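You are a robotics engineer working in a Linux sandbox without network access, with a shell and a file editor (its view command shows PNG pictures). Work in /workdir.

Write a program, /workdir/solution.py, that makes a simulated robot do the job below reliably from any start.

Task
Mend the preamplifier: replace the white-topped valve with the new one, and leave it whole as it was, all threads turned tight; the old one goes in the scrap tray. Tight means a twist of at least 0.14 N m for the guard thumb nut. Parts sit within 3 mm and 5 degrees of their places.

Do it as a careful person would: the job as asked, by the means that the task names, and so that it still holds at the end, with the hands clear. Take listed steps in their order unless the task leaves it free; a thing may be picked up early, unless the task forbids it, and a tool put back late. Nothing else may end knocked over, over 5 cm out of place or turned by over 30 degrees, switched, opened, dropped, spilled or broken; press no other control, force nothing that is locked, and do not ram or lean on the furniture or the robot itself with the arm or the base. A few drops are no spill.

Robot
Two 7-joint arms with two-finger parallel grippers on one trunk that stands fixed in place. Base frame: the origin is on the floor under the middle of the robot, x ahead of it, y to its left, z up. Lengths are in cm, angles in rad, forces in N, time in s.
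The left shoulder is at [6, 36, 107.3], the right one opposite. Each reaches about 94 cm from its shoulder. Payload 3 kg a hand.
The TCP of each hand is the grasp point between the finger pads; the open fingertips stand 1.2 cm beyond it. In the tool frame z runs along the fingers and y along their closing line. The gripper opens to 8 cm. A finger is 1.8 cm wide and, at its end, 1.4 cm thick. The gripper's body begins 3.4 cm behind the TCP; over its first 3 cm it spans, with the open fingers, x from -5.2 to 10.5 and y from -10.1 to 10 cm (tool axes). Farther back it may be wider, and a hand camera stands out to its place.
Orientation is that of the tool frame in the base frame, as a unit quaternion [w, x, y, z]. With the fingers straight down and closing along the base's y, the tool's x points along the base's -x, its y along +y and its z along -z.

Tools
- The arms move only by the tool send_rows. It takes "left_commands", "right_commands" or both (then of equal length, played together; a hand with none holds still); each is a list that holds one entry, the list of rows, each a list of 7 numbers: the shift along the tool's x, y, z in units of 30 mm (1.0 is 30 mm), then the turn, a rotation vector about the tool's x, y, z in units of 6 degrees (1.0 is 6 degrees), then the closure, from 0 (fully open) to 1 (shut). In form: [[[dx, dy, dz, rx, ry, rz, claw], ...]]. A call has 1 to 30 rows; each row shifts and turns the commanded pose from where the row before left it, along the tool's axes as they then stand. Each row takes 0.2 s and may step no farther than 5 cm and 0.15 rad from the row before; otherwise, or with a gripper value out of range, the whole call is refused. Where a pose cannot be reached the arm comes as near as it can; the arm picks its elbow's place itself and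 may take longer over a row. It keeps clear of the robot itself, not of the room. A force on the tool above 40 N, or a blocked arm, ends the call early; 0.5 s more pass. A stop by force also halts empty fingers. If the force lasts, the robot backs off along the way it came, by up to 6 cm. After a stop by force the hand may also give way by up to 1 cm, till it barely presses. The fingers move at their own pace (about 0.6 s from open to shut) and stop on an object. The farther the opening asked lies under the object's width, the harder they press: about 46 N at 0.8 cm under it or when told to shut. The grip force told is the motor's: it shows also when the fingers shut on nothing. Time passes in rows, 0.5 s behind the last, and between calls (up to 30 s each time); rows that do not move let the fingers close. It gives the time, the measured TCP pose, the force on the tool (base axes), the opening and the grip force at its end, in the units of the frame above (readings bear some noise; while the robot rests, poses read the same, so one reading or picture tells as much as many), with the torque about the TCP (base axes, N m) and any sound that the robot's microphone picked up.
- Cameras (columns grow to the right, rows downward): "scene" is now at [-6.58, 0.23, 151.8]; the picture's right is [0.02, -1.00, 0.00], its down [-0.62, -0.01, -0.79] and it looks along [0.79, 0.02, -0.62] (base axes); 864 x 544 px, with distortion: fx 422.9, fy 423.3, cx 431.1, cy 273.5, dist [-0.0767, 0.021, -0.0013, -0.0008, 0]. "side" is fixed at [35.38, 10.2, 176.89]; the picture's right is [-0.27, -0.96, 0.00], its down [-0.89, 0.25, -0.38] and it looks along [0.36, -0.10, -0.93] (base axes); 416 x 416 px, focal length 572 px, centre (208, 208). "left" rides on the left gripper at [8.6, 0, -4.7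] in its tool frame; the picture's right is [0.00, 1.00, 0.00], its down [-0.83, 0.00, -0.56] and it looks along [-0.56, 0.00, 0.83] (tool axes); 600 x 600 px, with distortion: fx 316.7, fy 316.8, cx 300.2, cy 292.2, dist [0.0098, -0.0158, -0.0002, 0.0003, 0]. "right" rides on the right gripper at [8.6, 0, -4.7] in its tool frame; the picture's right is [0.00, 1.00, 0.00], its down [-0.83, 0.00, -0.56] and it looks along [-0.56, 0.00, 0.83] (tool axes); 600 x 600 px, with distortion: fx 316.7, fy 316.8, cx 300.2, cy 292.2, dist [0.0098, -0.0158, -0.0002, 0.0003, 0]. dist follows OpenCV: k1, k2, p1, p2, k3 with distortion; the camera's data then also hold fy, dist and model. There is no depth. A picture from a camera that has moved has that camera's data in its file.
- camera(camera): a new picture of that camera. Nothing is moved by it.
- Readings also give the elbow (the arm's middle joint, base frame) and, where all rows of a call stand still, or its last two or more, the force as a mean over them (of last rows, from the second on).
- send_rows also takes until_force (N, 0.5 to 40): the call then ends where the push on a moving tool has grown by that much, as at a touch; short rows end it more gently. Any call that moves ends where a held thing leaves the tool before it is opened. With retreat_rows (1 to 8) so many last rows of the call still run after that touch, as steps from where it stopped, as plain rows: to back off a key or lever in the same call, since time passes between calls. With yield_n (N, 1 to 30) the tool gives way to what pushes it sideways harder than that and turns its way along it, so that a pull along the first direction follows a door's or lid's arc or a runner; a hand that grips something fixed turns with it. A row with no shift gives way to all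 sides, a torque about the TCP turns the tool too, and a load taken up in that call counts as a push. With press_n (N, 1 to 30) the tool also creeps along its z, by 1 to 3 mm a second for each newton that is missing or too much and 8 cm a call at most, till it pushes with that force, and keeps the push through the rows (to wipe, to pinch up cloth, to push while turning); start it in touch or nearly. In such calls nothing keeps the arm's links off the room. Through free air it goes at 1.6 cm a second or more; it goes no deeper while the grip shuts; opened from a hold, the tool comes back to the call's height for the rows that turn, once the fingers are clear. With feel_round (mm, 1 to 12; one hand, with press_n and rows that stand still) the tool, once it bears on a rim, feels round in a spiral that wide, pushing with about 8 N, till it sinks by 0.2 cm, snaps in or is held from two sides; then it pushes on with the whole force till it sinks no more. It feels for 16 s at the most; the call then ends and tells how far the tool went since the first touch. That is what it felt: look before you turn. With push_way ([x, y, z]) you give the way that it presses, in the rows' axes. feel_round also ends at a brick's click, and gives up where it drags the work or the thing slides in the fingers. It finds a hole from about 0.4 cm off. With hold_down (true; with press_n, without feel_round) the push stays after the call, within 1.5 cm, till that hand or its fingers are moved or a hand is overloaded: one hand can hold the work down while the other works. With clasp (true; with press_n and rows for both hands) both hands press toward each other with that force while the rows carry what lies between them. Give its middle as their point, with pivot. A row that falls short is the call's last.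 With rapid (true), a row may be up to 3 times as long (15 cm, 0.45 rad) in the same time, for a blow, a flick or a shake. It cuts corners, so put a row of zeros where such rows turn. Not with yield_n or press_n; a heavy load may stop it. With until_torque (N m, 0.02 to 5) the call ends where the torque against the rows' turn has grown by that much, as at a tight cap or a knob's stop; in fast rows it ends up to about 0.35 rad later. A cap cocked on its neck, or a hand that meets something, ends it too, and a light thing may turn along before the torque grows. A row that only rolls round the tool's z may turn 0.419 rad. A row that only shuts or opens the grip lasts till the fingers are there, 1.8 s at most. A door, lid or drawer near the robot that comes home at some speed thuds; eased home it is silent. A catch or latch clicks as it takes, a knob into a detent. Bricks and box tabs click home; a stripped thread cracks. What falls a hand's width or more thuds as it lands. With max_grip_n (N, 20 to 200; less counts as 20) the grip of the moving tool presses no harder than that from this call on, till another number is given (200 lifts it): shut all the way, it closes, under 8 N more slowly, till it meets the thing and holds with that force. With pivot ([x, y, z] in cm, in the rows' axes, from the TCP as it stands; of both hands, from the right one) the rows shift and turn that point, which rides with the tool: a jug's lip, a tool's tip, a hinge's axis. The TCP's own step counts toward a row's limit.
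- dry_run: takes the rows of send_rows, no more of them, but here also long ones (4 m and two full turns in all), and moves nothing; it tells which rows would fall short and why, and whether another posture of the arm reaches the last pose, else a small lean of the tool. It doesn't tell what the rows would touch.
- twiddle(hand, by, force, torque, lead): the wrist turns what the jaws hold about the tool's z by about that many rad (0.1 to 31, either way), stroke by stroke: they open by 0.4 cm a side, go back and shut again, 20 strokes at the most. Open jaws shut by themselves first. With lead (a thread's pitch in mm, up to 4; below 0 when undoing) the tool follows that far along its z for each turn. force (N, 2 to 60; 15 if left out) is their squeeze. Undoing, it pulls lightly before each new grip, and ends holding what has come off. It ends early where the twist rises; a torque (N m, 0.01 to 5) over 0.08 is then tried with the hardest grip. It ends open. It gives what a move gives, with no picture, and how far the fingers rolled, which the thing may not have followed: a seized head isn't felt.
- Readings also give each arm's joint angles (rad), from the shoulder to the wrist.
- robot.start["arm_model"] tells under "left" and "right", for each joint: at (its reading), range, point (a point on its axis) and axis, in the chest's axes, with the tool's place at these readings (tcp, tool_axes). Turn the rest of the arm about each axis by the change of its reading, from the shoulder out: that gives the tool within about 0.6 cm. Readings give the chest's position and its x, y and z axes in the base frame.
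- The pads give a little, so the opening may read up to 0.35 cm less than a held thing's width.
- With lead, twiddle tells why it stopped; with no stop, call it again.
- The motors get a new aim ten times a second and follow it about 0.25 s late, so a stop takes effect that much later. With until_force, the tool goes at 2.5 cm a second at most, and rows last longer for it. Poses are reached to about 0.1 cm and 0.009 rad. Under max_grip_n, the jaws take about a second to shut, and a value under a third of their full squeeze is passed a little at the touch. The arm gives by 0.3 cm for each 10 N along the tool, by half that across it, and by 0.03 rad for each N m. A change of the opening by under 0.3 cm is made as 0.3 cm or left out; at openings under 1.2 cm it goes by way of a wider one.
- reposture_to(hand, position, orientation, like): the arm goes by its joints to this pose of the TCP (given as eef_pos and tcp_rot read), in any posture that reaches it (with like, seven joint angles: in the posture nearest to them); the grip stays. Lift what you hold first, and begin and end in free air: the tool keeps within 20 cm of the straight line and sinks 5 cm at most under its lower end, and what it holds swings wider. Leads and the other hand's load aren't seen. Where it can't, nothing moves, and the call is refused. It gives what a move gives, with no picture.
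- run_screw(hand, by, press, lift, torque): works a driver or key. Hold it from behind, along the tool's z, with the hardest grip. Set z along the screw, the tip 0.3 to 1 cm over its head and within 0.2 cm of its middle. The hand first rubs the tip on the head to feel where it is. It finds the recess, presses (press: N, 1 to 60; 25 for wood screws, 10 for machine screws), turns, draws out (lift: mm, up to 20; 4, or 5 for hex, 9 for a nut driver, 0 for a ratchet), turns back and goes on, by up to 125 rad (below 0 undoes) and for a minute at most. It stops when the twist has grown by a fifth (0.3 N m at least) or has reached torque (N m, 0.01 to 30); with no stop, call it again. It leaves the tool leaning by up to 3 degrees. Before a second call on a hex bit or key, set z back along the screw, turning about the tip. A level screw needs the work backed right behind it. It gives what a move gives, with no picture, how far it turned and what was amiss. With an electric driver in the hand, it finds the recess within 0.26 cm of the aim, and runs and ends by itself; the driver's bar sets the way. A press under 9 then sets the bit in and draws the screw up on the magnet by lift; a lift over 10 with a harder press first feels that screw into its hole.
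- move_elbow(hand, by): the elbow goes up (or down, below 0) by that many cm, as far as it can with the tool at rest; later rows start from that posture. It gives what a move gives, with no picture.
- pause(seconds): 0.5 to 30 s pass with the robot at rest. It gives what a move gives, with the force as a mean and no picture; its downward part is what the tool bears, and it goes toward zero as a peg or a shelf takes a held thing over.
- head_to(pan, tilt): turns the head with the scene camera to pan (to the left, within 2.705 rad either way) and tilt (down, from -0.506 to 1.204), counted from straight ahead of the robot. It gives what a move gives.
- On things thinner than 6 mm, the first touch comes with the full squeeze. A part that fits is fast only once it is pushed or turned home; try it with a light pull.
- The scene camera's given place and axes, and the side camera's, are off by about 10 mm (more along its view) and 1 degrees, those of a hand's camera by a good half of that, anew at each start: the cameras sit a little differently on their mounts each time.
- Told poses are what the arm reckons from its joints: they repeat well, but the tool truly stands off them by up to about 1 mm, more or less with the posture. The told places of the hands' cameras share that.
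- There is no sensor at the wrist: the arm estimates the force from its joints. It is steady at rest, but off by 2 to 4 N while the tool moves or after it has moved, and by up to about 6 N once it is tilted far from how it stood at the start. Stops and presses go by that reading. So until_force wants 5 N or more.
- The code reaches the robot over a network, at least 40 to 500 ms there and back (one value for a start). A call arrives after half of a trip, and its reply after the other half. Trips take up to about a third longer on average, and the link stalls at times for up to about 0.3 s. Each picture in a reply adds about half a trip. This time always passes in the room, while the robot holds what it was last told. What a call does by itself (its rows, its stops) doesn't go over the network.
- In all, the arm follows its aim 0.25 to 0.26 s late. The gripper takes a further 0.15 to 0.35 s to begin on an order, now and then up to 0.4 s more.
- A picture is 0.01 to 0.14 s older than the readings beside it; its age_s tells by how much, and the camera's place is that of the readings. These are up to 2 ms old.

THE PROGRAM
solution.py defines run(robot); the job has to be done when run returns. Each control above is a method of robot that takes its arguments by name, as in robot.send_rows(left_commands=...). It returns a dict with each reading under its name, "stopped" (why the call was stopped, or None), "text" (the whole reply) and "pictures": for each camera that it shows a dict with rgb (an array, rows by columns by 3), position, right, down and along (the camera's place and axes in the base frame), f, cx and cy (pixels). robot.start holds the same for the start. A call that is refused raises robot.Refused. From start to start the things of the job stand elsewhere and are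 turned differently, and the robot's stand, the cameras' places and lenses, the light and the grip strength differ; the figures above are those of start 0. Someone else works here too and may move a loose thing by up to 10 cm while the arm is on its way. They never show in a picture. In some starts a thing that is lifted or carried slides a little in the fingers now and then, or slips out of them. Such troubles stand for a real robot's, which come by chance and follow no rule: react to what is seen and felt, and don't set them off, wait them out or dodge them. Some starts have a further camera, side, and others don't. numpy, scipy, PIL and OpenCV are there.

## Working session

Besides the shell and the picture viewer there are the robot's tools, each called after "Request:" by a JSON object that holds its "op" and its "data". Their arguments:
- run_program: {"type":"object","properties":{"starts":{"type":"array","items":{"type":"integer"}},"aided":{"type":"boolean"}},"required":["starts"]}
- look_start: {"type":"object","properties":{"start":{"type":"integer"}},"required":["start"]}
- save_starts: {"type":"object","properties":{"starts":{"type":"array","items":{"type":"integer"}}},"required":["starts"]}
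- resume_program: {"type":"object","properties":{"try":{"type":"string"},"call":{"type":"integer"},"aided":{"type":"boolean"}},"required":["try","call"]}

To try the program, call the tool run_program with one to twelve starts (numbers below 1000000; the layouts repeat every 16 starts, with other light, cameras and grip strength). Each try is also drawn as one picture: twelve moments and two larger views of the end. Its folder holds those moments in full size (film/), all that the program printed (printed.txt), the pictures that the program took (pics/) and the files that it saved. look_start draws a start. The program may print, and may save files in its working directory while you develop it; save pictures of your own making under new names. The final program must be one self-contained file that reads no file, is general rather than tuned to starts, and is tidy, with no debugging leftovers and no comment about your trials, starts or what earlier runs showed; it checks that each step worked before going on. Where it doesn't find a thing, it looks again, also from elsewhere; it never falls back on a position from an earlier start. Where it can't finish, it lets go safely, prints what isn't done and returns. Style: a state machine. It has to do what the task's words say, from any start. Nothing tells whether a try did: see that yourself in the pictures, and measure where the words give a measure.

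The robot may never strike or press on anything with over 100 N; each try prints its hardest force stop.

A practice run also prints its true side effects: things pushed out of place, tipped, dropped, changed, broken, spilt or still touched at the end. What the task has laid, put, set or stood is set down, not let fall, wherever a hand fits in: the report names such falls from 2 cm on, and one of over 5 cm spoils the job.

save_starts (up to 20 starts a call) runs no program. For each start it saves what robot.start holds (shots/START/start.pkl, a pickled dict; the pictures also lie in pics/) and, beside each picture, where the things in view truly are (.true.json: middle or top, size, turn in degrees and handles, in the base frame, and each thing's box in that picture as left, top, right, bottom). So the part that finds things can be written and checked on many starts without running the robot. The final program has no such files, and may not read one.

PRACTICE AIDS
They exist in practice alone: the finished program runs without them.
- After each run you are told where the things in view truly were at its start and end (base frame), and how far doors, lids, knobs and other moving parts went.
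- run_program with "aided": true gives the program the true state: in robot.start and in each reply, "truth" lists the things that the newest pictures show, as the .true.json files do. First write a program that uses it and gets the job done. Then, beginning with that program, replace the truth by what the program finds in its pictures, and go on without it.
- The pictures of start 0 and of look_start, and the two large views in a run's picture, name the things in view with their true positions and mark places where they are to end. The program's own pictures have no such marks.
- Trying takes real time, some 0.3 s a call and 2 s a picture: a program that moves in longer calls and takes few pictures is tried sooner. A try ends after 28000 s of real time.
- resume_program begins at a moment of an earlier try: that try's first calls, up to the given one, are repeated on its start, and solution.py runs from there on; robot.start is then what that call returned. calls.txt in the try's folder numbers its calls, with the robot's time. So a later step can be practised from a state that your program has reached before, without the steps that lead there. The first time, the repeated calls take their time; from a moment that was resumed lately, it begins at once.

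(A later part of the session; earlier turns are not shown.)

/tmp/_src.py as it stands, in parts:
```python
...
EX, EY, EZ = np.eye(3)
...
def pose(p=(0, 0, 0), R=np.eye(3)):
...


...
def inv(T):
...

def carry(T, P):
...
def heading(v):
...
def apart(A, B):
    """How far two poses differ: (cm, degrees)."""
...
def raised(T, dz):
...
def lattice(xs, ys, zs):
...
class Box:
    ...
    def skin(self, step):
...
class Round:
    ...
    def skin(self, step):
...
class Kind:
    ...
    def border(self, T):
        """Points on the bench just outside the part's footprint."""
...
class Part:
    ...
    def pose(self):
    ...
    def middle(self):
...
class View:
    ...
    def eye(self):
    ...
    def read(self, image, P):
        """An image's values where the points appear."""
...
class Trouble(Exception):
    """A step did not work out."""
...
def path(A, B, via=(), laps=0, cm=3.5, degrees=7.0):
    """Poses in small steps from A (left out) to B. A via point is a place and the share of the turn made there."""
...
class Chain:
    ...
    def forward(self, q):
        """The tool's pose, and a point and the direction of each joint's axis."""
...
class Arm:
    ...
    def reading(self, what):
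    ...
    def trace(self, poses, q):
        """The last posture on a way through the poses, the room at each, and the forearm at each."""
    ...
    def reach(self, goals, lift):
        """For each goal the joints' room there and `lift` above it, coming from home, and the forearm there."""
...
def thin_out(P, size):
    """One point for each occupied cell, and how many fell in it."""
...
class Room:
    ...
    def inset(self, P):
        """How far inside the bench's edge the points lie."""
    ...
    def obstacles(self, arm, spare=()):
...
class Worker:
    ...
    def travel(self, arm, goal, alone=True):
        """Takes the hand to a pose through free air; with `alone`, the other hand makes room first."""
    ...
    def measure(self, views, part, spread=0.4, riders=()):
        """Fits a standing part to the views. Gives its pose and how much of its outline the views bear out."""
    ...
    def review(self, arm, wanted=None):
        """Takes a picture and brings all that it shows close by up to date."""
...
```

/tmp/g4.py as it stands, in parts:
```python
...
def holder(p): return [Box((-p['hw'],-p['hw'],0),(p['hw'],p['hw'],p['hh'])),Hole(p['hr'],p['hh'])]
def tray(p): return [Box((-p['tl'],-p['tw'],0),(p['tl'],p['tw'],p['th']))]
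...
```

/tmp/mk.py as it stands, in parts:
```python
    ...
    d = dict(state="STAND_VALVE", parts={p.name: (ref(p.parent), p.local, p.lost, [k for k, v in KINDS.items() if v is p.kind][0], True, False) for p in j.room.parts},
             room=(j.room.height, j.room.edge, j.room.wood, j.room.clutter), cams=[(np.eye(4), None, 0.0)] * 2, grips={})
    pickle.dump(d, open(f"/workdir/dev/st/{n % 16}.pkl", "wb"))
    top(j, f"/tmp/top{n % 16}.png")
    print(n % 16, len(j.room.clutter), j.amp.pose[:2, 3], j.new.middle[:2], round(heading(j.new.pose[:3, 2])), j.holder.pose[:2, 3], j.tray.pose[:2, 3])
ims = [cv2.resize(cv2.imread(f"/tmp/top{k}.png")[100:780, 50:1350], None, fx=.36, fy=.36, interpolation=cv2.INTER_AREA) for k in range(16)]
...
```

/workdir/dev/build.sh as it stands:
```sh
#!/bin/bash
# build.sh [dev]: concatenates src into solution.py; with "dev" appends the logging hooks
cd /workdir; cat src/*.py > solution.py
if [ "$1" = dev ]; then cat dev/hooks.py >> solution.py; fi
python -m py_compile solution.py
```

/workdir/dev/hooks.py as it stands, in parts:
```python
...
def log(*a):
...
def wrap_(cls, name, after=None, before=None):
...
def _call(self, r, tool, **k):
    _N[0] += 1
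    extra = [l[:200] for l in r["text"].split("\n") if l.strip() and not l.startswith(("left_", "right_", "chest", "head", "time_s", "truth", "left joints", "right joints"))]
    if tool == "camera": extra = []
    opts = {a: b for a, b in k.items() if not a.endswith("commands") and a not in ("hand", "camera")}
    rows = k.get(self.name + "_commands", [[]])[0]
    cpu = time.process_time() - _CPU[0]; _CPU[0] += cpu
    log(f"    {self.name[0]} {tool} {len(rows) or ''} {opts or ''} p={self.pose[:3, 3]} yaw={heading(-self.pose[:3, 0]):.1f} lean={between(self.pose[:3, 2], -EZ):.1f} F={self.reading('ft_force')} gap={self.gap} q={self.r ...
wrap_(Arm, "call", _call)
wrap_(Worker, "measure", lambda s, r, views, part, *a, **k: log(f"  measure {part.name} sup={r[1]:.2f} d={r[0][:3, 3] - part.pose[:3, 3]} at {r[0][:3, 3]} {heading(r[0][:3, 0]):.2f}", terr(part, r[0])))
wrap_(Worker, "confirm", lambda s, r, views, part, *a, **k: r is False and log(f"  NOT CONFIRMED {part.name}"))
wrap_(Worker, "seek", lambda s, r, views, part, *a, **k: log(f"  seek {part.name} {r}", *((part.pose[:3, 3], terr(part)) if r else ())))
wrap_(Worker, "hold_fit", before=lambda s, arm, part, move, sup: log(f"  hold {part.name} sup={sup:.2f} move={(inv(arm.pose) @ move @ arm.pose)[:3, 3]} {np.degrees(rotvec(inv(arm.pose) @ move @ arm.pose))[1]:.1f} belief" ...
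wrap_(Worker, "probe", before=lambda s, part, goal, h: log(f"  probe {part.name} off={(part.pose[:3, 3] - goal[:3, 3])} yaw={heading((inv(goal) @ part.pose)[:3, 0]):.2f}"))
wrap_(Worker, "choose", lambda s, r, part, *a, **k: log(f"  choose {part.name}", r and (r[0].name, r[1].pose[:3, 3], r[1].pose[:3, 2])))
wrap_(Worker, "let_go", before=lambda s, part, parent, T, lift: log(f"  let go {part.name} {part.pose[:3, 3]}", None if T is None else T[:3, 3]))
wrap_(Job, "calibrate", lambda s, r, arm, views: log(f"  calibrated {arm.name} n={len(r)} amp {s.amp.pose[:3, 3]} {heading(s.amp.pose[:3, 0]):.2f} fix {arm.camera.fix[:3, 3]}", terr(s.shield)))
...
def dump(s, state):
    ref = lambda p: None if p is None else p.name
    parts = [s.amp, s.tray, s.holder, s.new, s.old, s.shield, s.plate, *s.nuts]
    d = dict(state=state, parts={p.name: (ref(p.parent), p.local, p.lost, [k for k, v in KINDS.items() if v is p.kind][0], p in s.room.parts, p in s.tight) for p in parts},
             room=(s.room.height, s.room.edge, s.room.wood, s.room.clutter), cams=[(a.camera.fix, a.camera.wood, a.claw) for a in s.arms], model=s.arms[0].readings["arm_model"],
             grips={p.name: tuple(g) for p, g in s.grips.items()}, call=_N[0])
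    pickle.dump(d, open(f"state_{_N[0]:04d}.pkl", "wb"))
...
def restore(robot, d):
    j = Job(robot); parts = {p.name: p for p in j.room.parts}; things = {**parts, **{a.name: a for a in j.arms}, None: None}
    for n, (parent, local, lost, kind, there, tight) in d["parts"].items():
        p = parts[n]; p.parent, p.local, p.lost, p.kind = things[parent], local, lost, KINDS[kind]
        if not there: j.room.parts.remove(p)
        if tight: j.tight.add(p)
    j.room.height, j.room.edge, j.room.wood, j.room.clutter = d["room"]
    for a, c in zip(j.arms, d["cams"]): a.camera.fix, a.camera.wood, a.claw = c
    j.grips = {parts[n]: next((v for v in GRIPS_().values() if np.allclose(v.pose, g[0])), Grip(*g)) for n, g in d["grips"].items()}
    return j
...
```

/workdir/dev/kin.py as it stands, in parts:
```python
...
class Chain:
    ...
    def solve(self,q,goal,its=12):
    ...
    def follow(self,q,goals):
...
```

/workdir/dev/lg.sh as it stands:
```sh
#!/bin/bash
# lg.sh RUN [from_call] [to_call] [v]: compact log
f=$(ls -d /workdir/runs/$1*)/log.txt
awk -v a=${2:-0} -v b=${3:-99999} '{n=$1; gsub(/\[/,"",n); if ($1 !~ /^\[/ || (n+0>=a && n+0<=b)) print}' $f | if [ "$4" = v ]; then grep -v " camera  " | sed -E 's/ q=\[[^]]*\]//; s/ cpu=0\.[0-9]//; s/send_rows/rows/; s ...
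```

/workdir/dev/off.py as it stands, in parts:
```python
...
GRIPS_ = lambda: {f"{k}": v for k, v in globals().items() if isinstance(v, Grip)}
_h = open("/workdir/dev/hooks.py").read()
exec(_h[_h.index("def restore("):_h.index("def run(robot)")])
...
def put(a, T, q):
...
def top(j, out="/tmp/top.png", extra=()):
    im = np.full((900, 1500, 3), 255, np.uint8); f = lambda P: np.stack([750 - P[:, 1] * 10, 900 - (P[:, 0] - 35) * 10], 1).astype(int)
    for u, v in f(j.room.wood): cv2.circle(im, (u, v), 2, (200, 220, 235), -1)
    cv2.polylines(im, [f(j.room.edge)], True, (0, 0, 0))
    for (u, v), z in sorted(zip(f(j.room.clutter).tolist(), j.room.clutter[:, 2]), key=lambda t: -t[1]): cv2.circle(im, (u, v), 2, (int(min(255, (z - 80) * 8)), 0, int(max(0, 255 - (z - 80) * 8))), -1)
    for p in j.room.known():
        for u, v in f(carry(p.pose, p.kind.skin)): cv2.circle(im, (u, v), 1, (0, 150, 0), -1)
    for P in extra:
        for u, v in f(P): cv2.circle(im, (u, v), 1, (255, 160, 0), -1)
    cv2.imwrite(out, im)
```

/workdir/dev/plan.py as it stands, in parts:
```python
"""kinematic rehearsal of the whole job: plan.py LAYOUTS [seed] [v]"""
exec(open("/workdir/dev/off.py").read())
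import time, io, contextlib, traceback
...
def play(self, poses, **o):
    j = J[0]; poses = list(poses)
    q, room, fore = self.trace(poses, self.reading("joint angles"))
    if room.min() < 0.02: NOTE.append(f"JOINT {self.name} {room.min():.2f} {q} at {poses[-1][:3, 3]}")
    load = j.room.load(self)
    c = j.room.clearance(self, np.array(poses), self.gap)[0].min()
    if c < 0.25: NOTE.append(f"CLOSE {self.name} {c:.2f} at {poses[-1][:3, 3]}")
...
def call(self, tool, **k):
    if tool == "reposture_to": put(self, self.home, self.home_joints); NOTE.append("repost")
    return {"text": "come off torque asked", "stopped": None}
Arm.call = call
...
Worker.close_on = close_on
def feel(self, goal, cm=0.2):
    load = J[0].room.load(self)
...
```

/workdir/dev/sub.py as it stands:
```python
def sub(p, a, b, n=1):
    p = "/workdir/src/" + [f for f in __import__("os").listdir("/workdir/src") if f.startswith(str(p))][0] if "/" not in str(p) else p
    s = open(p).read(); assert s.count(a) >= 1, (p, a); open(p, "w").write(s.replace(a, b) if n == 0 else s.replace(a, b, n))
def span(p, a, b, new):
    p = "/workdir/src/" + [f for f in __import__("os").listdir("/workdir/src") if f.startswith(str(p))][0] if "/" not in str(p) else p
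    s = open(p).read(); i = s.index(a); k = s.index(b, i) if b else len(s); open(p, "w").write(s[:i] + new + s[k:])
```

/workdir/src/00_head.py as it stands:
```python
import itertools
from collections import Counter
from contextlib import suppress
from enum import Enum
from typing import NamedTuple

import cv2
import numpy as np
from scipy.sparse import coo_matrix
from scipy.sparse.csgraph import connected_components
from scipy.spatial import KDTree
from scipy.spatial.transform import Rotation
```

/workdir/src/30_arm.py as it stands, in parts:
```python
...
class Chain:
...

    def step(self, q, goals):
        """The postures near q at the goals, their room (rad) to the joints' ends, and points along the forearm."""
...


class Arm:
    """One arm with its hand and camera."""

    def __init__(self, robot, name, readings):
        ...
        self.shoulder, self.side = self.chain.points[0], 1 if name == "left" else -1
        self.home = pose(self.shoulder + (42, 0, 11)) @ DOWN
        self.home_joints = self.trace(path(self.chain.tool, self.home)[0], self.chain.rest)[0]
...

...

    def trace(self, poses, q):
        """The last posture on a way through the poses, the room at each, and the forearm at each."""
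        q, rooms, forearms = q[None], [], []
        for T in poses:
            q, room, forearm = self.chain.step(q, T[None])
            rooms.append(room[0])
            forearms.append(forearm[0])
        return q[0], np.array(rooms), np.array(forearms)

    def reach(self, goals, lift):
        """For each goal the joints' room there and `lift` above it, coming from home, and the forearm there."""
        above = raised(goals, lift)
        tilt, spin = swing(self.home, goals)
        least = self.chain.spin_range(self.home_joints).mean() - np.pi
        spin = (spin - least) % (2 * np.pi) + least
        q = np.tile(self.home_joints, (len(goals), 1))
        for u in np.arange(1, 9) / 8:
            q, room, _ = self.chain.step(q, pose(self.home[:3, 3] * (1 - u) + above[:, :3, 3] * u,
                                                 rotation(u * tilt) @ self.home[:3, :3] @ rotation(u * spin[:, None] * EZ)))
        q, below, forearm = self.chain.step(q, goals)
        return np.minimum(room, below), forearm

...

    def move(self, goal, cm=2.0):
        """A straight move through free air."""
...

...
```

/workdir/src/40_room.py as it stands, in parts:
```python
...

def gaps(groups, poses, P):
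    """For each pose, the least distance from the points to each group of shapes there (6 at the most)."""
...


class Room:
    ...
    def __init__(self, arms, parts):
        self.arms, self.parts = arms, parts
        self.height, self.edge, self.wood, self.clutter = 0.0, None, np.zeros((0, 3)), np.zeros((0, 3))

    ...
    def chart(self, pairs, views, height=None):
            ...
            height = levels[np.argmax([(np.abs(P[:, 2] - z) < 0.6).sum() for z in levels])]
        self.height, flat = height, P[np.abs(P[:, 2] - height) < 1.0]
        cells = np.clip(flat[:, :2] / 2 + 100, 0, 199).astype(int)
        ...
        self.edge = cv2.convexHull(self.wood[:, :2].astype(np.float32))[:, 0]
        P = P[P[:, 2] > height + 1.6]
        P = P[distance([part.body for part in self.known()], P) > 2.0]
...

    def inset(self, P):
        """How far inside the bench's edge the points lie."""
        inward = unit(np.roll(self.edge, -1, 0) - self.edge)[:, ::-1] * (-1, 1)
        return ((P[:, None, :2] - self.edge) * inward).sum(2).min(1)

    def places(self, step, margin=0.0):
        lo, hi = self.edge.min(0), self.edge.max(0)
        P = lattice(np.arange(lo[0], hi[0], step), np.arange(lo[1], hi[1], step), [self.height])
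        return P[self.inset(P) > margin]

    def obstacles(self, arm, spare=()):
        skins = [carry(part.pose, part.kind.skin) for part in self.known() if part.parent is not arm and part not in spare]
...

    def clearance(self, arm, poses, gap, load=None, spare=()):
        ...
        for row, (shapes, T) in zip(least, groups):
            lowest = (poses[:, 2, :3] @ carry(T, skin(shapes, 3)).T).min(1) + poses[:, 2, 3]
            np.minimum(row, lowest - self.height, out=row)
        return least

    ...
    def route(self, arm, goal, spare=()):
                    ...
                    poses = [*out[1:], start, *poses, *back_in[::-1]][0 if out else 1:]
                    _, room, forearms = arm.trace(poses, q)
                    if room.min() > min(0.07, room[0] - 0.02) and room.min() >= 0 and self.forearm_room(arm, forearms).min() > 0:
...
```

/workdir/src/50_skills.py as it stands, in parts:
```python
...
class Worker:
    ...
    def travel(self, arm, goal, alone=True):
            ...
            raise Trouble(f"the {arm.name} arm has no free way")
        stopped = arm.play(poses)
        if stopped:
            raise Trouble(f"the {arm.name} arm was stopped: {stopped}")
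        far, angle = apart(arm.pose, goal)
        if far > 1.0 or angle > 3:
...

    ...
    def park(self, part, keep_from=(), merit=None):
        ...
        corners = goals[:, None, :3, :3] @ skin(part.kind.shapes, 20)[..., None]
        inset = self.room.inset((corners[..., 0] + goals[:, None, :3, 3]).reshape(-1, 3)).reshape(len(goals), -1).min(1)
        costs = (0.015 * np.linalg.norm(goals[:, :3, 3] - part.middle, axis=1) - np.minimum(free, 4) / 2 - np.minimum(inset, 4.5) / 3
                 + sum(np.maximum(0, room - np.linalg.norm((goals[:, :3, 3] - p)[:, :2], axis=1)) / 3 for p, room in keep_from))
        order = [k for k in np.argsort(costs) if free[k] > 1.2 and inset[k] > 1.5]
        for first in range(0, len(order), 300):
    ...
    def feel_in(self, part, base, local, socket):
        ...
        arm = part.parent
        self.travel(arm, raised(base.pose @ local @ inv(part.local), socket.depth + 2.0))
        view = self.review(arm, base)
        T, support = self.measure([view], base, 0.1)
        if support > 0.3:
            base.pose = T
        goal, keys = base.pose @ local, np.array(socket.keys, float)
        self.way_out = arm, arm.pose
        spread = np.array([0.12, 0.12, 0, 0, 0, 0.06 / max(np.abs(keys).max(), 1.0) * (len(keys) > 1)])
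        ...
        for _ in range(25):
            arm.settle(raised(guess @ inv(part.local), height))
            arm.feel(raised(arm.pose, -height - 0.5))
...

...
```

```bash
cd /workdir; python - <<'EOF'
exec(open("/workdir/dev/sub.py").read())
span(30, "    def step(self, q, goals):", "class Arm:", '''    @staticmethod
    def jacobian(T, points, axes):
        return np.concatenate([np.cross(axes, T[:, None, :3, 3] - points) / 30, axes], 2)

    def step(self, q, goals):
        """The postures near q at the goals, their room (rad) to the joints' ends, and points from elbow to wrist."""
        for _ in range(4):
            T, points, axes = self.forward(q)
            miss = np.hstack([(goals[:, :3, 3] - T[:, :3, 3]) / 30, np.cross(T[:, :3, :3], goals[:, :3, :3], axis=1).sum(2) / 2])
            if np.abs(miss).max() < 2e-3:
                break
            J = self.jacobian(T, points, axes)
            change = (J @ np.linalg.solve(J.swapaxes(1, 2) @ J + 1e-4 * np.eye(6), miss[..., None]))[..., 0]
            q = np.clip(q + change / np.maximum(1, np.abs(change).max(1, keepdims=True) / 0.6), self.low, self.high)
        room = np.where(np.abs(miss).max(1) < 0.01, np.minimum(q - self.low, self.high - q).min(1), -1.0)
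        return q, room, np.linspace(points[:, 3], points[:, 5], 4, axis=1)

    def elbow_up(self, q):
        """The postures with the tool where it is and the elbow as high as it goes."""
        goals = self.forward(q)[0]
        for _ in range(8):
            T, points, axes = self.forward(q)
            idle = np.linalg.svd(self.jacobian(T, points, axes))[0][..., -1]
            rise = (idle[:, :3] * np.cross(axes[:, :3], points[:, 3:4] - points[:, :3])[..., 2]).sum(1, keepdims=True)
            q = self.step(q + idle * np.clip(rise / 8, -0.4, 0.4), goals)[0]
        return q


''')
span(30, "    def trace(", "    def reach(", '''    def trace(self, poses, q):
        """Foresees a way through the poses. Gives the last posture, the joints' room and the forearm at each pose,
        and the rows before which the elbow must be raised to keep it from swinging out too far."""
        q, rooms, forearms, halts = q[None], [], [], []
        for k, T in enumerate(poses):
            ahead = self.chain.step(q, T[None])
            if self.side * ahead[2][0, 0, 1] > self.elbow_room:
                ahead = self.chain.step(self.chain.elbow_up(q), T[None])
                halts.append(k)
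            q, room, forearm = ahead
            rooms.append(room[0] if self.side * forearm[0, 0, 1] < self.elbow_room else -1.0)
            forearms.append(forearm[0])
        return q[0], np.array(rooms), np.array(forearms), halts

''')
sub(30, '''        self.home = pose(''', '''        self.elbow_room = abs(self.shoulder[1]) + 9
        self.home = pose(''')
sub(30, '''        q, below, forearm = self.chain.step(q, goals)
''', '''        out = self.side * forearm[:, 0, 1] > self.elbow_room - 2
        if out.any():
            q[out] = self.chain.elbow_up(q[out])
        q, below, forearm = self.chain.step(q, goals)
        below[self.side * forearm[:, 0, 1] > self.elbow_room - 1] = -1.0
''')
sub(30, "            q, room, _ = self.chain.step(q, pose(self.home", "            q, room, forearm = self.chain.step(q, pose(self.home")
span(30, "    def move(self", "    def feel(", '''    def follow(self, poses):
        """Goes through the poses in free air."""
        while len(poses):
            halts = self.trace(poses[:30], self.reading("joint angles"))[3]
            if 0 in halts:
                self.call("move_elbow", hand=self.name, by=25)
                halts = self.trace(poses[:30], self.reading("joint angles"))[3]
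            count = min(halts, default=30)
            stopped = self.play(poses[:count]) if count else "its elbow has no room"
            if stopped:
                raise Trouble(f"the {self.name} arm was stopped: {stopped}")
            poses = poses[count:]

    def move(self, goal, cm=2.0):
        """A short straight move through free air."""
        stopped = self.play(path(self.pose, goal, cm=cm)[0])
        if stopped:
            raise Trouble(f"the {self.name} arm was stopped: {stopped}")

    def settle(self, goal, within=0.12):
        """A straight move, repeated for what is left of it sideways."""
        for _ in range(3):
            miss = goal[:3, 3] - self.pose[:3, 3]
            if np.linalg.norm(miss * (1, 1, 0.4)) < within and apart(self.pose, goal)[1] < 0.9:
                break
            self.move(goal)

''')
span(40, "        self.height, flat =", "        P = P[P[:, 2] > height", '''        flat = P[np.abs(P[:, 2] - height) < 1.0]
        cells = tuple(np.clip(flat[:, :2] / 2 + 100, 0, 199).astype(int).T)
        grid = np.zeros((200, 200), np.uint8)
        grid[cells] = 1
        patch = cv2.connectedComponents(cv2.morphologyEx(grid, cv2.MORPH_OPEN, np.ones((2, 2), np.uint8)), connectivity=4)[1][cells]
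        if np.count_nonzero(patch) < 200:
            raise Trouble("the bench is not in sight")
        self.height, self.wood = height, flat[patch == np.bincount(patch[patch > 0]).argmax()] * (1, 1, 0) + height * EZ
        front = border(self.wood, 0, -1)
        self.corners = np.array([(front, border(self.wood, 1, -1)),
                                 (self.wood[:, 0].max(), border(self.wood[self.wood[:, 0] < front + 16], 1, 1))])
        for arm in self.arms:
            arm.elbow_room = max(abs(arm.shoulder[1]) + 9, (arm.side * self.corners[:, 1]).max() - 7)
''')
span(40, "    def inset(", "    def obstacles(", '''    def inset(self, P):
        """How far inside the bench's edges the points lie."""
        return np.minimum(P[..., :2] - self.corners[0], self.corners[1] - P[..., :2]).min(-1)

    def places(self, step, margin=0.0):
        return lattice(*[np.arange(lo + margin, hi - margin, step) for lo, hi in self.corners.T], [self.height])

''')
sub(40, "self.height, self.edge, self.wood", "self.height, self.corners, self.wood")
sub(40, '''def gaps(groups''', '''def border(P, axis, way):
    """Where a flat patch of points ends along an axis (0 or 1), on the side that `way` tells."""
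    strips = np.floor(P[:, 1 - axis] / 3)
    return way * np.median([(way * P[strips == strip, axis]).max() for strip in np.unique(strips)])


def gaps(groups''')
sub(40, '''            lowest = (poses[:, 2, :3] @ carry(T, skin(shapes, 3)).T).min(1) + poses[:, 2, 3]
            np.minimum(row, lowest - self.height, out=row)
''', '''            P = poses[:, :3, :3] @ carry(T, skin(shapes, 3)).T + poses[:, :3, 3:]
            row[:] = np.minimum(row, np.minimum(P[:, 2] - self.height, arm.elbow_room + 12 - arm.side * P[:, 1]).min(1))
''')
sub(40, "_, room, forearms = arm.trace(poses, q)", "_, room, forearms, _ = arm.trace(poses, q)")
sub(50, '''        stopped = arm.play(poses)
        if stopped:
            raise Trouble(f"the {arm.name} arm was stopped: {stopped}")
''', '''        arm.follow(poses)
''')
sub(50, "arm.settle(raised(guess @ inv(part.local), height))", "arm.settle(raised(guess @ inv(part.local), height), 0.06)")
sub(50, '''        inset = self.room.inset((corners[..., 0] + goals[:, None, :3, 3]).reshape(-1, 3)).reshape(len(goals), -1).min(1)
''', '''        inset = self.room.inset(corners[..., 0] + goals[:, None, :3, 3]).min(1)
''')
# dev
sub("dev/hooks.py", "s.room.height, s.room.edge,", "s.room.height, s.room.corners,")
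sub("dev/hooks.py", '''    j.room.height, j.room.edge, j.room.wood, j.room.clutter = d["room"]
''', '''    j.room.height, j.room.corners, j.room.wood, j.room.clutter = d["room"]
    for arm in j.arms: arm.elbow_room = max(abs(arm.shoulder[1]) + 9, (arm.side * j.room.corners[:, 1]).max() - 7)
''')
sub("dev/hooks.py", '''wrap_(Arm, "call", _call)
''', '''wrap_(Arm, "call", _call)
def _pre(s, poses, **o): s._pred = s.trace(poses, s.reading("joint angles"))[0] if len(poses) > 7 and not o else None
def _post(s, r, poses, **o):
    if s._pred is not None and not r:
        q = s.reading("joint angles"); e = s.chain.forward(np.array([q, s._pred]))[1][:, 3, 1]
        if np.abs(q - s._pred).max() > 0.25 or abs(e[0] - e[1]) > 2 or s.side * e[0] > s.elbow_room + 1: log(f"  PRED {s.name} dq={q - s._pred} elbow {e} room {s.elbow_room:.0f}")
wrap_(Arm, "play", _post, _pre)
''')
sub("dev/hooks.py", '''if l.strip() and not l.startswith(("left_",''', '''if l.strip() and not l.startswith(("stops so far", "left_",''')
sub("dev/hooks.py", '''    if tool == "camera": extra = []''', '''    if tool == "camera": extra = []
    extra = [e.split("; the commanded")[0].replace("the force on the tool changed by as much as was asked", "TOUCH").replace(f" ({self.name} hand)", "") for e in extra]
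    if any(w in e for e in extra for w in ("leant", "blocked", "heard", "left the tool")): log("  NOTE", *extra)''')
sub("dev/off.py", "cv2.polylines(im, [f(j.room.edge)], True, (0, 0, 0))", "cv2.rectangle(im, *f(j.room.corners).tolist(), (0, 0, 0))")
sub("dev/plan.py", "q, room, fore = self.trace(poses,", "keep, self.elbow_room = self.elbow_room, self.elbow_room + 3\n    q, room, fore, halts = self.trace(poses,")
sub("dev/plan.py", "    if room.min() < 0.02", "    self.elbow_room = keep\n    if halts: NOTE.append('ELBOWOUT')\n    if room.min() < 0.02")
sub("dev/plan.py", '''    return {"text": "come''', '''    if tool == "move_elbow": put(self, self.pose, self.chain.elbow_up(self.reading("joint angles")[None])[0]); NOTE.append("elb")
    return {"text": "come''')
sub("/tmp/mk.py", "j.room.edge", "j.room.corners")
sub("/tmp/mk.py", "print(n % 16, len(j.room.clutter), j.amp.pose[:2, 3], j.new.middle[:2], round(heading(j.new.pose[:3, 2])), j.holder.pose[:2, 3], j.tray.pose[:2, 3])", "print(n % 16, (j.room.corners - j.amp.pose[:2, 3]).ravel().round(1), end=' ')")
EOF
cp /tmp/mk.py dev/mk.py; cp /tmp/cal.pkl /tmp/things.pkl dev/; python dev/mk.py; export OMP_NUM_THREADS=1; (python dev/plan.py "[0,1,2,3,4,5,7]" > /tmp/p1.txt 2>&1 &  python dev/plan.py "range(8,16)" > /tmp/p2.txt 2>&1; wait); cat /tmp/p1.txt /tmp/p2.txt | grep -v awkward
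```

```text
0 [ -7.7 -48.6  35.2  52.6] 1 [ -7.6 -50.1  35.4  52.5] 2 [ -7.7 -48.6  34.   53.4] 3 [ -7.7 -50.5  35.2  52.5] 4 [ -7.7 -52.4  35.   53.4] 5 [ -6.7 -47.5  34.1  53.4] 6 [ -6.7 -50.7  38.   53.4] 7 [ -7.6 -48.3  37.   53. ] 8 [ -7.6 -50.7  36.3  52.2] 9 [ -6.6 -48.   33.3  58.5] 10 [ -6.6 -49.6  36.2  56.4] 11 [ -6.6 -50.   34.   52.4] 12 [ -7.6 -48.5  35.   53.2] 13 [ -6.7 -50.8  33.1  52.1] 14 [ -6.7 -51.6  33.6  58.2] 15 [ -7.7 -46.8  33.6  53.5] 0 cpu 31 t 299 l:new l:left@[-1,26] l:right@[-1,34] l:guard@[1,44] l:shield@[5,24] r:old elb l:new l:shield l:guard 
1 cpu 18 t 283 l:new l:left@[1,26] l:right@[-1,-16] l:guard@[3,40] l:shield@[5,-20] repost r:old elb elb l:new l:shield l:guard 
2 cpu 31 t 323 l:new@[1,28] l:new l:left@[-1,34] r:right@[7,-42] l:guard@[1,44] l:shield@[-1,28] r:old elb l:new l:shield l:guard 
3 cpu 17 t 282 l:new l:left@[-1,26] l:right@[1,20] l:guard@[1,34] l:shield@[-1,14] repost r:old elb l:new l:shield l:guard 
4 cpu 19 t 304 elb l:new l:left@[-1,22] r:right@[7,-34] l:guard@[1,30] l:shield@[5,22] r:old elb l:new l:shield l:guard 
5 cpu 41 t 332 l:new@[1,23] l:new repost l:left@[0,25] l:right@[0,-15] l:guard@[2,45] l:shield@[6,23] r:old elb l:new l:shield l:guard 
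7 cpu 25 t 285 l:new l:left@[1,24] l:right@[-1,-16] l:guard@[1,32] l:shield@[5,-14] repost r:old elb l:new l:shield l:guard 
8 cpu 26 t 306 l:new@[1,24] l:new l:left@[1,28] l:right@[-1,-18] l:guard@[1,34] l:shield@[-1,44] repost r:old elb l:new l:shield l:guard 
9 cpu 35 t 335 l:new@[2,24] l:new l:left@[2,24] r:right@[0,-40] l:guard@[2,32] l:shield@[8,20] r:old elb l:new l:shield l:guard 
10 cpu 41 t 321 l:new@[2,25] l:new l:left@[0,25] l:right@[0,31] l:guard@[-2,-19] l:shield@[0,43] repost r:old elb l:new l:shield l:guard 
11 cpu 39 t 344 l:new@[2,-17] elb l:new l:left@[0,27] l:right@[0,-19] l:guard@[2,45] l:shield@[0,-13] repost r:old l:new r:shield l:guard 
12 cpu 17 t 296 l:new l:left@[-1,26] l:right@[-1,34] l:guard@[1,44] l:shield@[5,26] repost r:old elb l:new l:shield l:guard 
13 cpu 33 t 95 l:new l:left@[0,28] l:right@[0,-20] 
      8x Trying to take off the guard plate: there is no room to set the guard plate down
      1x Not done: take off the guard plate; take off the shield; put the old valve in the scrap tray; fit the new valve; put the shield back; put the guard pl
14 cpu 14 t 282 l:new l:left@[0,29] l:right@[0,41] l:guard@[2,49] l:shield@[4,23] repost r:old elb l:new l:shield l:guard 
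15 cpu 33 t 322 l:new@[1,30] l:new l:left@[-1,30] l:right@[-1,38] l:guard@[1,46] l:shield@[7,24] r:old elb l:new l:shield l:guard 
```

```bash
cd /workdir; python - <<'EOF'
import cv2, numpy as np
ims = [cv2.resize(cv2.imread(f"/tmp/top{k}.png")[150:780, 50:950], None, fx=.6, fy=.6, interpolation=cv2.INTER_AREA) for k in (9, 14, 13)]
cv2.imwrite("/tmp/top.png", (np.hstack(ims) / 255.) ** 3 * 255)
EOF
```

```text
[ WARN:0@0.094] global loadsave.cpp:1063 imwrite_ Unsupported depth image for selected encoder is fallbacked to CV_8U.
```

View /tmp/top.png

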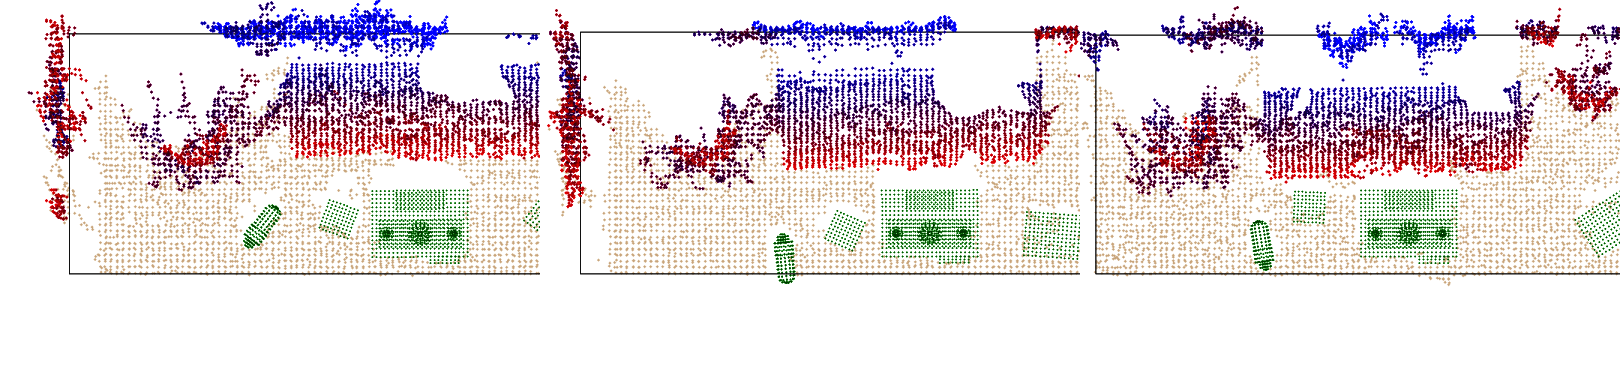

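```bash
cd /workdir; python - <<'EOF'
exec(open("/workdir/dev/sub.py").read())
span(40, "def border(P", "def gaps(groups", '''def extent(values):
    """Where values that lie densely begin and end; short dense runs don't count."""
    cell = (np.floor(values) - np.floor(values.min())).astype(int)
    counts = np.bincount(cell)
    dense = np.flatnonzero(binary_opening(counts > 0.45 * np.percentile(counts, 80), np.ones(7)))
    if not len(dense):
        raise Trouble("the bench is not in sight")
    return [np.median(values[cell == k]) for k in dense[[0, -1]]]


''')
span(40, "        flat = P[np.abs", "        for arm in self.arms:\n            arm.elbow", '''        flat = thin_out(P[np.abs(P[:, 2] - height) < 1.0] * (1, 1, 0), 1.0)[0] + height * EZ
        front = extent(flat[:, 0])[0]
        right, left = extent(flat[flat[:, 0] < front + 14, 1])
        self.height, self.corners = height, np.array([(front, right), (np.percentile(flat[:, 0], 99), left)])
        self.wood = flat[self.inset(flat) > 0]
''')
sub("src/00_head.py", "from scipy.sparse import", "from scipy.ndimage import binary_opening\nfrom scipy.sparse import")
sub(50, "free[k] > 1.2 and inset[k] > 1.5", "free[k] > 1.0 and inset[k] > 0.8")
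EOF
python dev/mk.py; export OMP_NUM_THREADS=1; (python dev/plan.py "[9,11]" > /tmp/p1.txt 2>&1 &  python dev/plan.py "[13,14]" > /tmp/p2.txt 2>&1; wait); cat /tmp/p1.txt /tmp/p2.txt | grep -v awkward; dev/build.sh dev
```

```text
0 [ -8.3 -51.4  32.8  53.4] 1 [ -8.2 -51.4  33.4  52.3] 2 [ -8.3 -52.5  32.   52.3] 3 [ -8.3 -53.3  32.5  52.4] 4 [ -8.3 -52.4  33.5  53.3] 5 [ -8.2 -50.4  32.5  52.4] 6 [ -8.3 -43.3  32.4  53.4] 7 [ -8.2 -51.2  33.3  52.4] 8 [ -8.2 -52.4  34.5  52.2] 9 [ -8.2 -52.5  32.4  53.3] 10 [ -8.2 -51.5  32.4  53.3] 11 [ -8.2 -53.5  33.5  52.3] 12 [ -8.3 -52.6  32.6  54.5] 13 [ -8.2 -52.5  32.2  52.1] 14 [ -8.3 -53.5  31.5  53.3] 15 [ -8.2 -48.6  32.5  53.4] 9 cpu 35 t 325 l:new@[0,24] l:new l:left@[-2,28] r:right@[0,-40] l:guard@[0,36] l:shield@[-2,22] repost r:old elb l:new l:shield l:guard 
11 cpu 27 t 296 l:new@[-2,27] l:new l:left@[-2,23] l:right@[-2,-21] l:guard@[2,31] l:shield@[-2,-15] repost r:old elb l:new l:shield l:guard 
13 cpu 29 t 280 l:new l:left@[-2,26] l:right@[-2,-20] l:guard@[0,36] l:shield@[-2,-14] r:old elb nogaze130 l:new l:shield l:guard 
14 cpu 14 t 280 elb l:new l:left@[0,29] l:right@[-2,35] l:guard@[0,45] l:shield@[-2,23] r:old elb l:new l:shield l:guard 
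```

Request:
{"op": "run_program", "data": {"starts": [3], "aided": true}}

```text
start 3: the program ran to its end; ended at 293 s after 123 calls; force stops 0; side effects: none; picture: runs/022_start3/film.png
truly, at the start (base frame, cm): guard plate middle [76.1, 15.0, 93.9], turned -90.0 degrees; valve middle [74.5, 40.7, 81.5], turned -75.0 degrees; valve shield middle [76.1, 15.0, 88.8], turned -90.0 degrees; guard thumb nut middle [76.1, 20.6, 95.1], turned -90.0 degrees; guard thumb nut middle [76.1, 9.4, 95.1], turned -90.0 degrees; white-topped valve middle [76.1, 15.0, 88.7], turned -90.0 degrees; scrap tray top [80.2, -20.0, 80.4], turned -61.0 degrees; scrap tray middle [80.2, -20.0, 81.2], turned -61.0 degrees; pencil middle [97.3, -13.4, 88.9], turned -29.0 degrees
truly, at the end (base frame, cm): guard plate middle [76.1, 15.0, 93.9], turned -90.0 degrees; valve middle [78.2, 35.9, 81.5], turned -64.0 degrees; valve shield middle [76.1, 15.0, 88.8], turned -90.0 degrees; guard thumb nut middle [76.1, 20.6, 95.1], turned -84.0 degrees; guard thumb nut middle [76.1, 9.4, 95.1], turned -90.0 degrees; white-topped valve middle [76.1, 15.0, 88.7], turned -90.0 degrees; scrap tray top [80.2, -20.0, 80.4], turned -61.0 degrees
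truly, parts that move: top sideboard drawer slides from 0 (shut) to 308 (open) mm: 0 at the start, 0 to 0 on the way, 0 at the end; left sideboard door turns from 0 (shut) to 108 (open) degrees: 0 at the start, 0 to 0 on the way, 0 at the end
Trying to stand the new valve in the holder: not where it was: the holder
Trying to stand the new valve in the holder: not where it was: the holder
Trying to stand the new valve in the holder: not where it was: the holder
Trying to stand the new valve in the holder: not where it was: the holder
Trying to stand the new valve in the holder: not where it was: the holder
Trying to stand the new valve in the holder: not where it was: the holder
Trying to stand the new valve in the holder: not where it was: the holder
Trying to stand the new valve in the holder: not where it was: the holder
Not done: stand the new valve in the holder; undo the thumb nuts; take off the guard plate; take off the shield; put the old valve in the scrap tray; fit the new valve; put the shield back; put the guard plate back; tighten the thumb nuts; check the work
```

```bash
cd /workdir; dev/lg.sh 022 34 62; ls runs/022_start3/pics | grep png | sed -n 18,30p | tr '\n' ' '
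```

```text
[34 53s] calibrated right n=7 amp [76.24 15.02 79.9 ] -0.18 fix [ 0.41 -0.32 -0.7 ] ERR [ 0.14 0.02 -0.12] yaw -0.2/-90.0 tilt 0.0/0
[34 53s] measure preamplifier sup=0.62 d=[-0.02 -0.01 0. ] at [76.22 15.01 80. ] 0.07 
[34 53s] seek scrap tray True [ 80.31 -19.96 80. ] ERR [ 0.11 0.04 -0. ] yaw 118.6/-61.0 tilt 0.0/0
[34 53s] seek holder True [84.11 28.8 80. ] ERR [ 0.11 0.1 -0. ] yaw 7.1/-83.0 tilt 0.0/0
[34 53s] seek new valve True [78.1 42.92 81.72] ERR [0.13 0.05 0.05] yaw 32.1/-75.0 tilt 92.4/93
[34 53s] STATE STAND_VALVE
[34 53s] choose new valve ('left', array([-0.2 , 0. , 5.94]), array([ 0.98, 0. , -0.21]))
[38 69s] measure new valve sup=0.44 d=[0.17 0.07 0. ] at [78.27 42.99 81.72] 32.58 ERR [0.32 0.09 0.05] yaw 32.6/-75.0 tilt 92.4/93
[41 73s] measure new valve sup=0.45 d=[-0.06 0.05 0. ] at [78.21 43.04 81.72] 33.21 ERR [0.29 0.09 0.05] yaw 33.2/-75.0 tilt 92.4/93
[45 78s] hold new valve sup=0.57 move=[ 0.06 -0. -0.18] -0.5 belief ERR [-0.27 -0.02 0.06] yaw 38.7/-76.0 tilt 92.3/93 fit ERR [-0.21 -0.02 -0.14] yaw 37.6/-76.0 tilt 92.9/93
[47 84s] hold new valve sup=0.48 move=[ 0.06 0. -0.15] -1.6 belief ERR [-0.3 -0.09 0.03] yaw -53.2/119.0 tilt 0.2/0 fit ERR [-0.25 -0.09 -0.17] yaw -53.2/119.0 tilt 1.6/0
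[47 84s] measure holder sup=0.00 d=[0. 0. 0.] at [84.11 28.8 80. ] 7.14 ERR [ 0.11 0.1 -0. ] yaw 7.1/-83.0 tilt 0.0/0
[47 84s] NOT CONFIRMED holder
[47 84s] seek holder False
[47 84s] TROUBLE STAND_VALVE: not where it was: the holder
[52 96s] measure preamplifier sup=0.67 d=[ 0.23 -0.22 0. ] at [76.45 14.79 80. ] -0.28 
[52 96s] seek holder True [84.18 28.71 80. ] 
[52 96s] STATE STAND_VALVE
[55 106s] hold new valve sup=0.54 move=[ 0.04 -0. -0.18] 2.1 belief ERR [-0.31 -0.01 0.07] yaw -53.1/119.0 tilt 0.3/1 fit ERR [-0.25 -0.01 -0.04] yaw -53.1/119.0 tilt 2.0/1
[55 106s] measure holder sup=0.00 d=[0. 0. 0.] at [84.18 28.71 80. ] 6.94 ERR [ 0.18 0.01 -0. ] yaw 6.9/-83.0 tilt 0.0/0
[55 106s] NOT CONFIRMED holder
[55 106s] seek holder False
[55 106s] TROUBLE STAND_VALVE: not where it was: the holder
[58 115s] PRED left dq=[ 0.12 0.07 -0.07 0.01 -0.08 -0.04 0.07] elbow [20.91 18.29] room 61
[60 118s] measure preamplifier sup=0.62 d=[-0.11 0.1 0. ] at [76.34 14.89 80. ] -0.09 
[60 118s] seek holder True [84.13 28.74 80. ] 
[60 118s] STATE STAND_VALVE
037_right.png 039_right.png 042_right.png 048_left.png 051_left.png 056_left.png 059_left.png 062_left.png 066_right.png 070_left.png 073_left.png 076_right.png 082_left.png 
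```

```bash
cd /workdir; d=runs/022_start3/pics; python dev/mont.py /tmp/m.png 4 0.75 - $d/048_left.png $d/051_left.png $d/056_left.png $d/059_left.png; dev/lg.sh 022 35 47 v | cut -c1-120 | grep rows
```

```text
[35 61s] l rows 1 p=[ 47.91 35.86 118.16] yaw=0.1 lean=0.3 F=[ 1.3 -0.3 -0.1] gap=4.61 cpu=6.6
[36 65s] r rows 20 p=[ 48.03 -36.1 118.28] yaw=-0.2 lean=0.4 F=[-2. -0.7 -1.9] gap=8.0
[37 69s] l rows 13 p=[73.01 39.76 85.66] yaw=32.1 lean=14.0 F=[ 0.2 -0.1 0.3] gap=4.61
[39 70s] l rows 2 p=[73.29 39.83 85.7 ] yaw=32.7 lean=14.6 F=[-0.2 0.3 -0.7] gap=4.61
[40 73s] l rows 10 {'until_force': 6.0} p=[73.25 39.87 81.63] yaw=32.7 lean=14.6 F=[1.2 1.1 0.6] gap=4.61
[42 75s] l rows 1 p=[73.25 39.83 81.62] yaw=32.7 lean=14.8 F=[0.7 1.5 0. ] gap=2.66
[43 77s] l rows 10 p=[73.26 39.76 84.12] yaw=32.7 lean=14.8 F=[ 0.1 -0.4 -3.7] gap=2.66
[44 78s] l rows 3 p=[73.22 39.85 85.58] yaw=32.6 lean=14.7 F=[ 0.4 0. -2.7] gap=2.66
[46 84s] l rows 23 p=[84.07 29. 89.91] yaw=127.7 lean=77.7 F=[ 0.9 -0.5 1.7] gap=2.66
```

View /tmp/m.png

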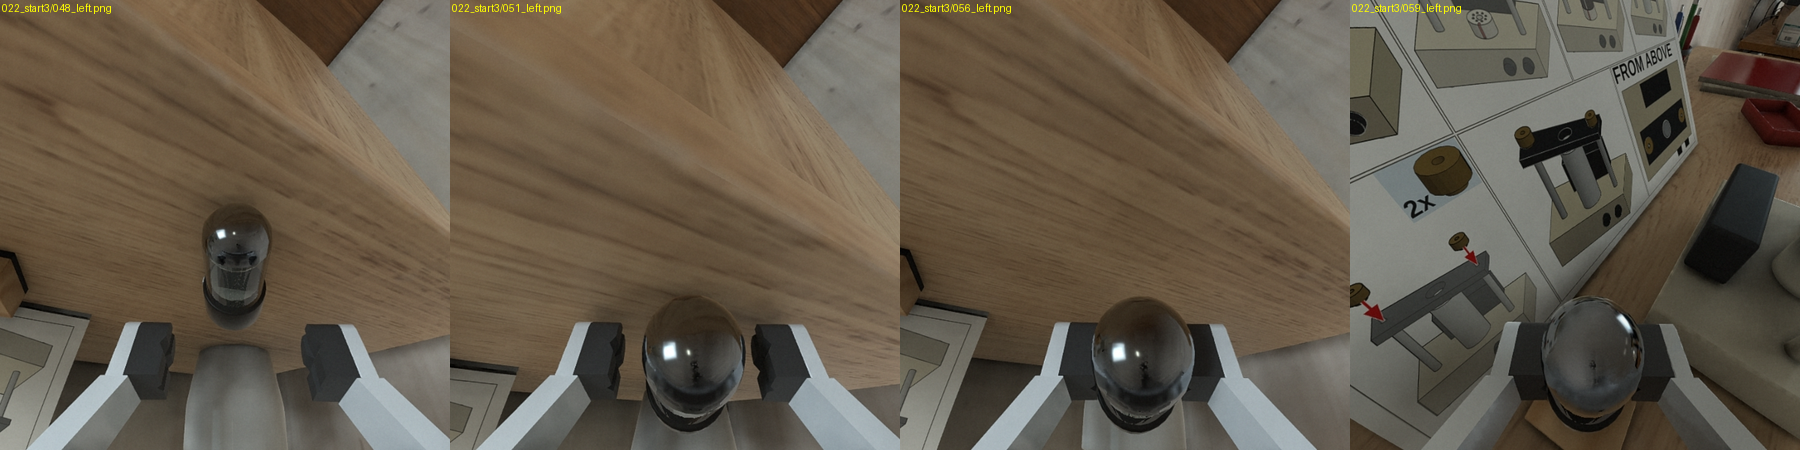

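```bash
cd /workdir; python - <<'EOF'
exec(open("/workdir/dev/sub.py").read())
sub(50, '''        self.travel(arm, raised(base.pose @ local @ inv(part.local), socket.depth + 2.0))
        view = self.review(arm, base)
        T, support = self.measure([view], base, 0.1)
        if support > 0.3:
            base.pose = T
        goal, keys = base.pose @ local, np.array(socket.keys, float)
''', '''        above = raised(base.pose @ local @ inv(part.local), socket.depth + 2.0)
        self.travel(arm, pose(above[:3, 2] * (-6, -6, 0)) @ above)
        view = self.review(arm, base)
        T, support = self.measure([view], base, 0.1)
        if support > 0.3:
            base.pose = T
        goal, keys = base.pose @ local, np.array(socket.keys, float)
        arm.settle(raised(goal @ inv(part.local), socket.depth + 2.0), 0.5)
''')
EOF
dev/build.sh dev; echo /workdir/runs/022_start3/state_0034.pkl > dev/resume.txt
```

```text
(no output)
```

Request:
{"op": "resume_program", "data": {"try": "022_start3", "call": 34, "aided": true}}

```text
start 3: the program ran to its end; ended at 339 s after 133 calls; force stops 0; side effects: none; picture: runs/023_start3/film.png
truly, at the start (base frame, cm): guard plate middle [76.1, 15.0, 93.9], turned -90.0 degrees; valve middle [74.5, 40.7, 81.5], turned -75.0 degrees; valve shield middle [76.1, 15.0, 88.8], turned -90.0 degrees; guard thumb nut middle [76.1, 20.6, 95.1], turned -90.0 degrees; guard thumb nut middle [76.1, 9.4, 95.1], turned -90.0 degrees; white-topped valve middle [76.1, 15.0, 88.7], turned -90.0 degrees; scrap tray top [80.2, -20.0, 80.4], turned -61.0 degrees; scrap tray middle [80.2, -20.0, 81.2], turned -61.0 degrees; pencil middle [97.3, -13.4, 88.9], turned -29.0 degrees
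truly, at the end (base frame, cm): guard plate middle [76.1, 15.0, 93.9], turned -90.0 degrees; valve middle [83.9, 28.7, 84.7], turned 119.0 degrees; valve shield middle [76.1, 15.0, 88.8], turned -90.0 degrees; guard thumb nut middle [76.1, 20.6, 95.1], turned -90.0 degrees; guard thumb nut middle [76.1, 9.4, 95.1], turned -90.0 degrees; white-topped valve middle [76.1, 15.0, 88.7], turned -90.0 degrees; scrap tray top [80.2, -20.0, 80.4], turned -61.0 degrees
truly, parts that move: top sideboard drawer slides from 0 (shut) to 308 (open) mm: 0 at the start, 0 to 0 on the way, 0 at the end; left sideboard door turns from 0 (shut) to 108 (open) degrees: 0 at the start, 0 to 0 on the way, 0 at the end
Trying to undo the thumb nuts: not where it was: the holder
Trying to undo the thumb nuts: not to be found: the holder
Trying to undo the thumb nuts: not to be found: the holder
Trying to undo the thumb nuts: not to be found: the holder
Trying to undo the thumb nuts: not to be found: the holder
Trying to undo the thumb nuts: not to be found: the holder
Trying to undo the thumb nuts: not to be found: the holder
Trying to undo the thumb nuts: not to be found: the holder
Not done: undo the thumb nuts; take off the guard plate; take off the shield; put the old valve in the scrap tray; fit the new valve; put the shield back; put the guard plate back; tighten the thumb nuts; check the work
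```

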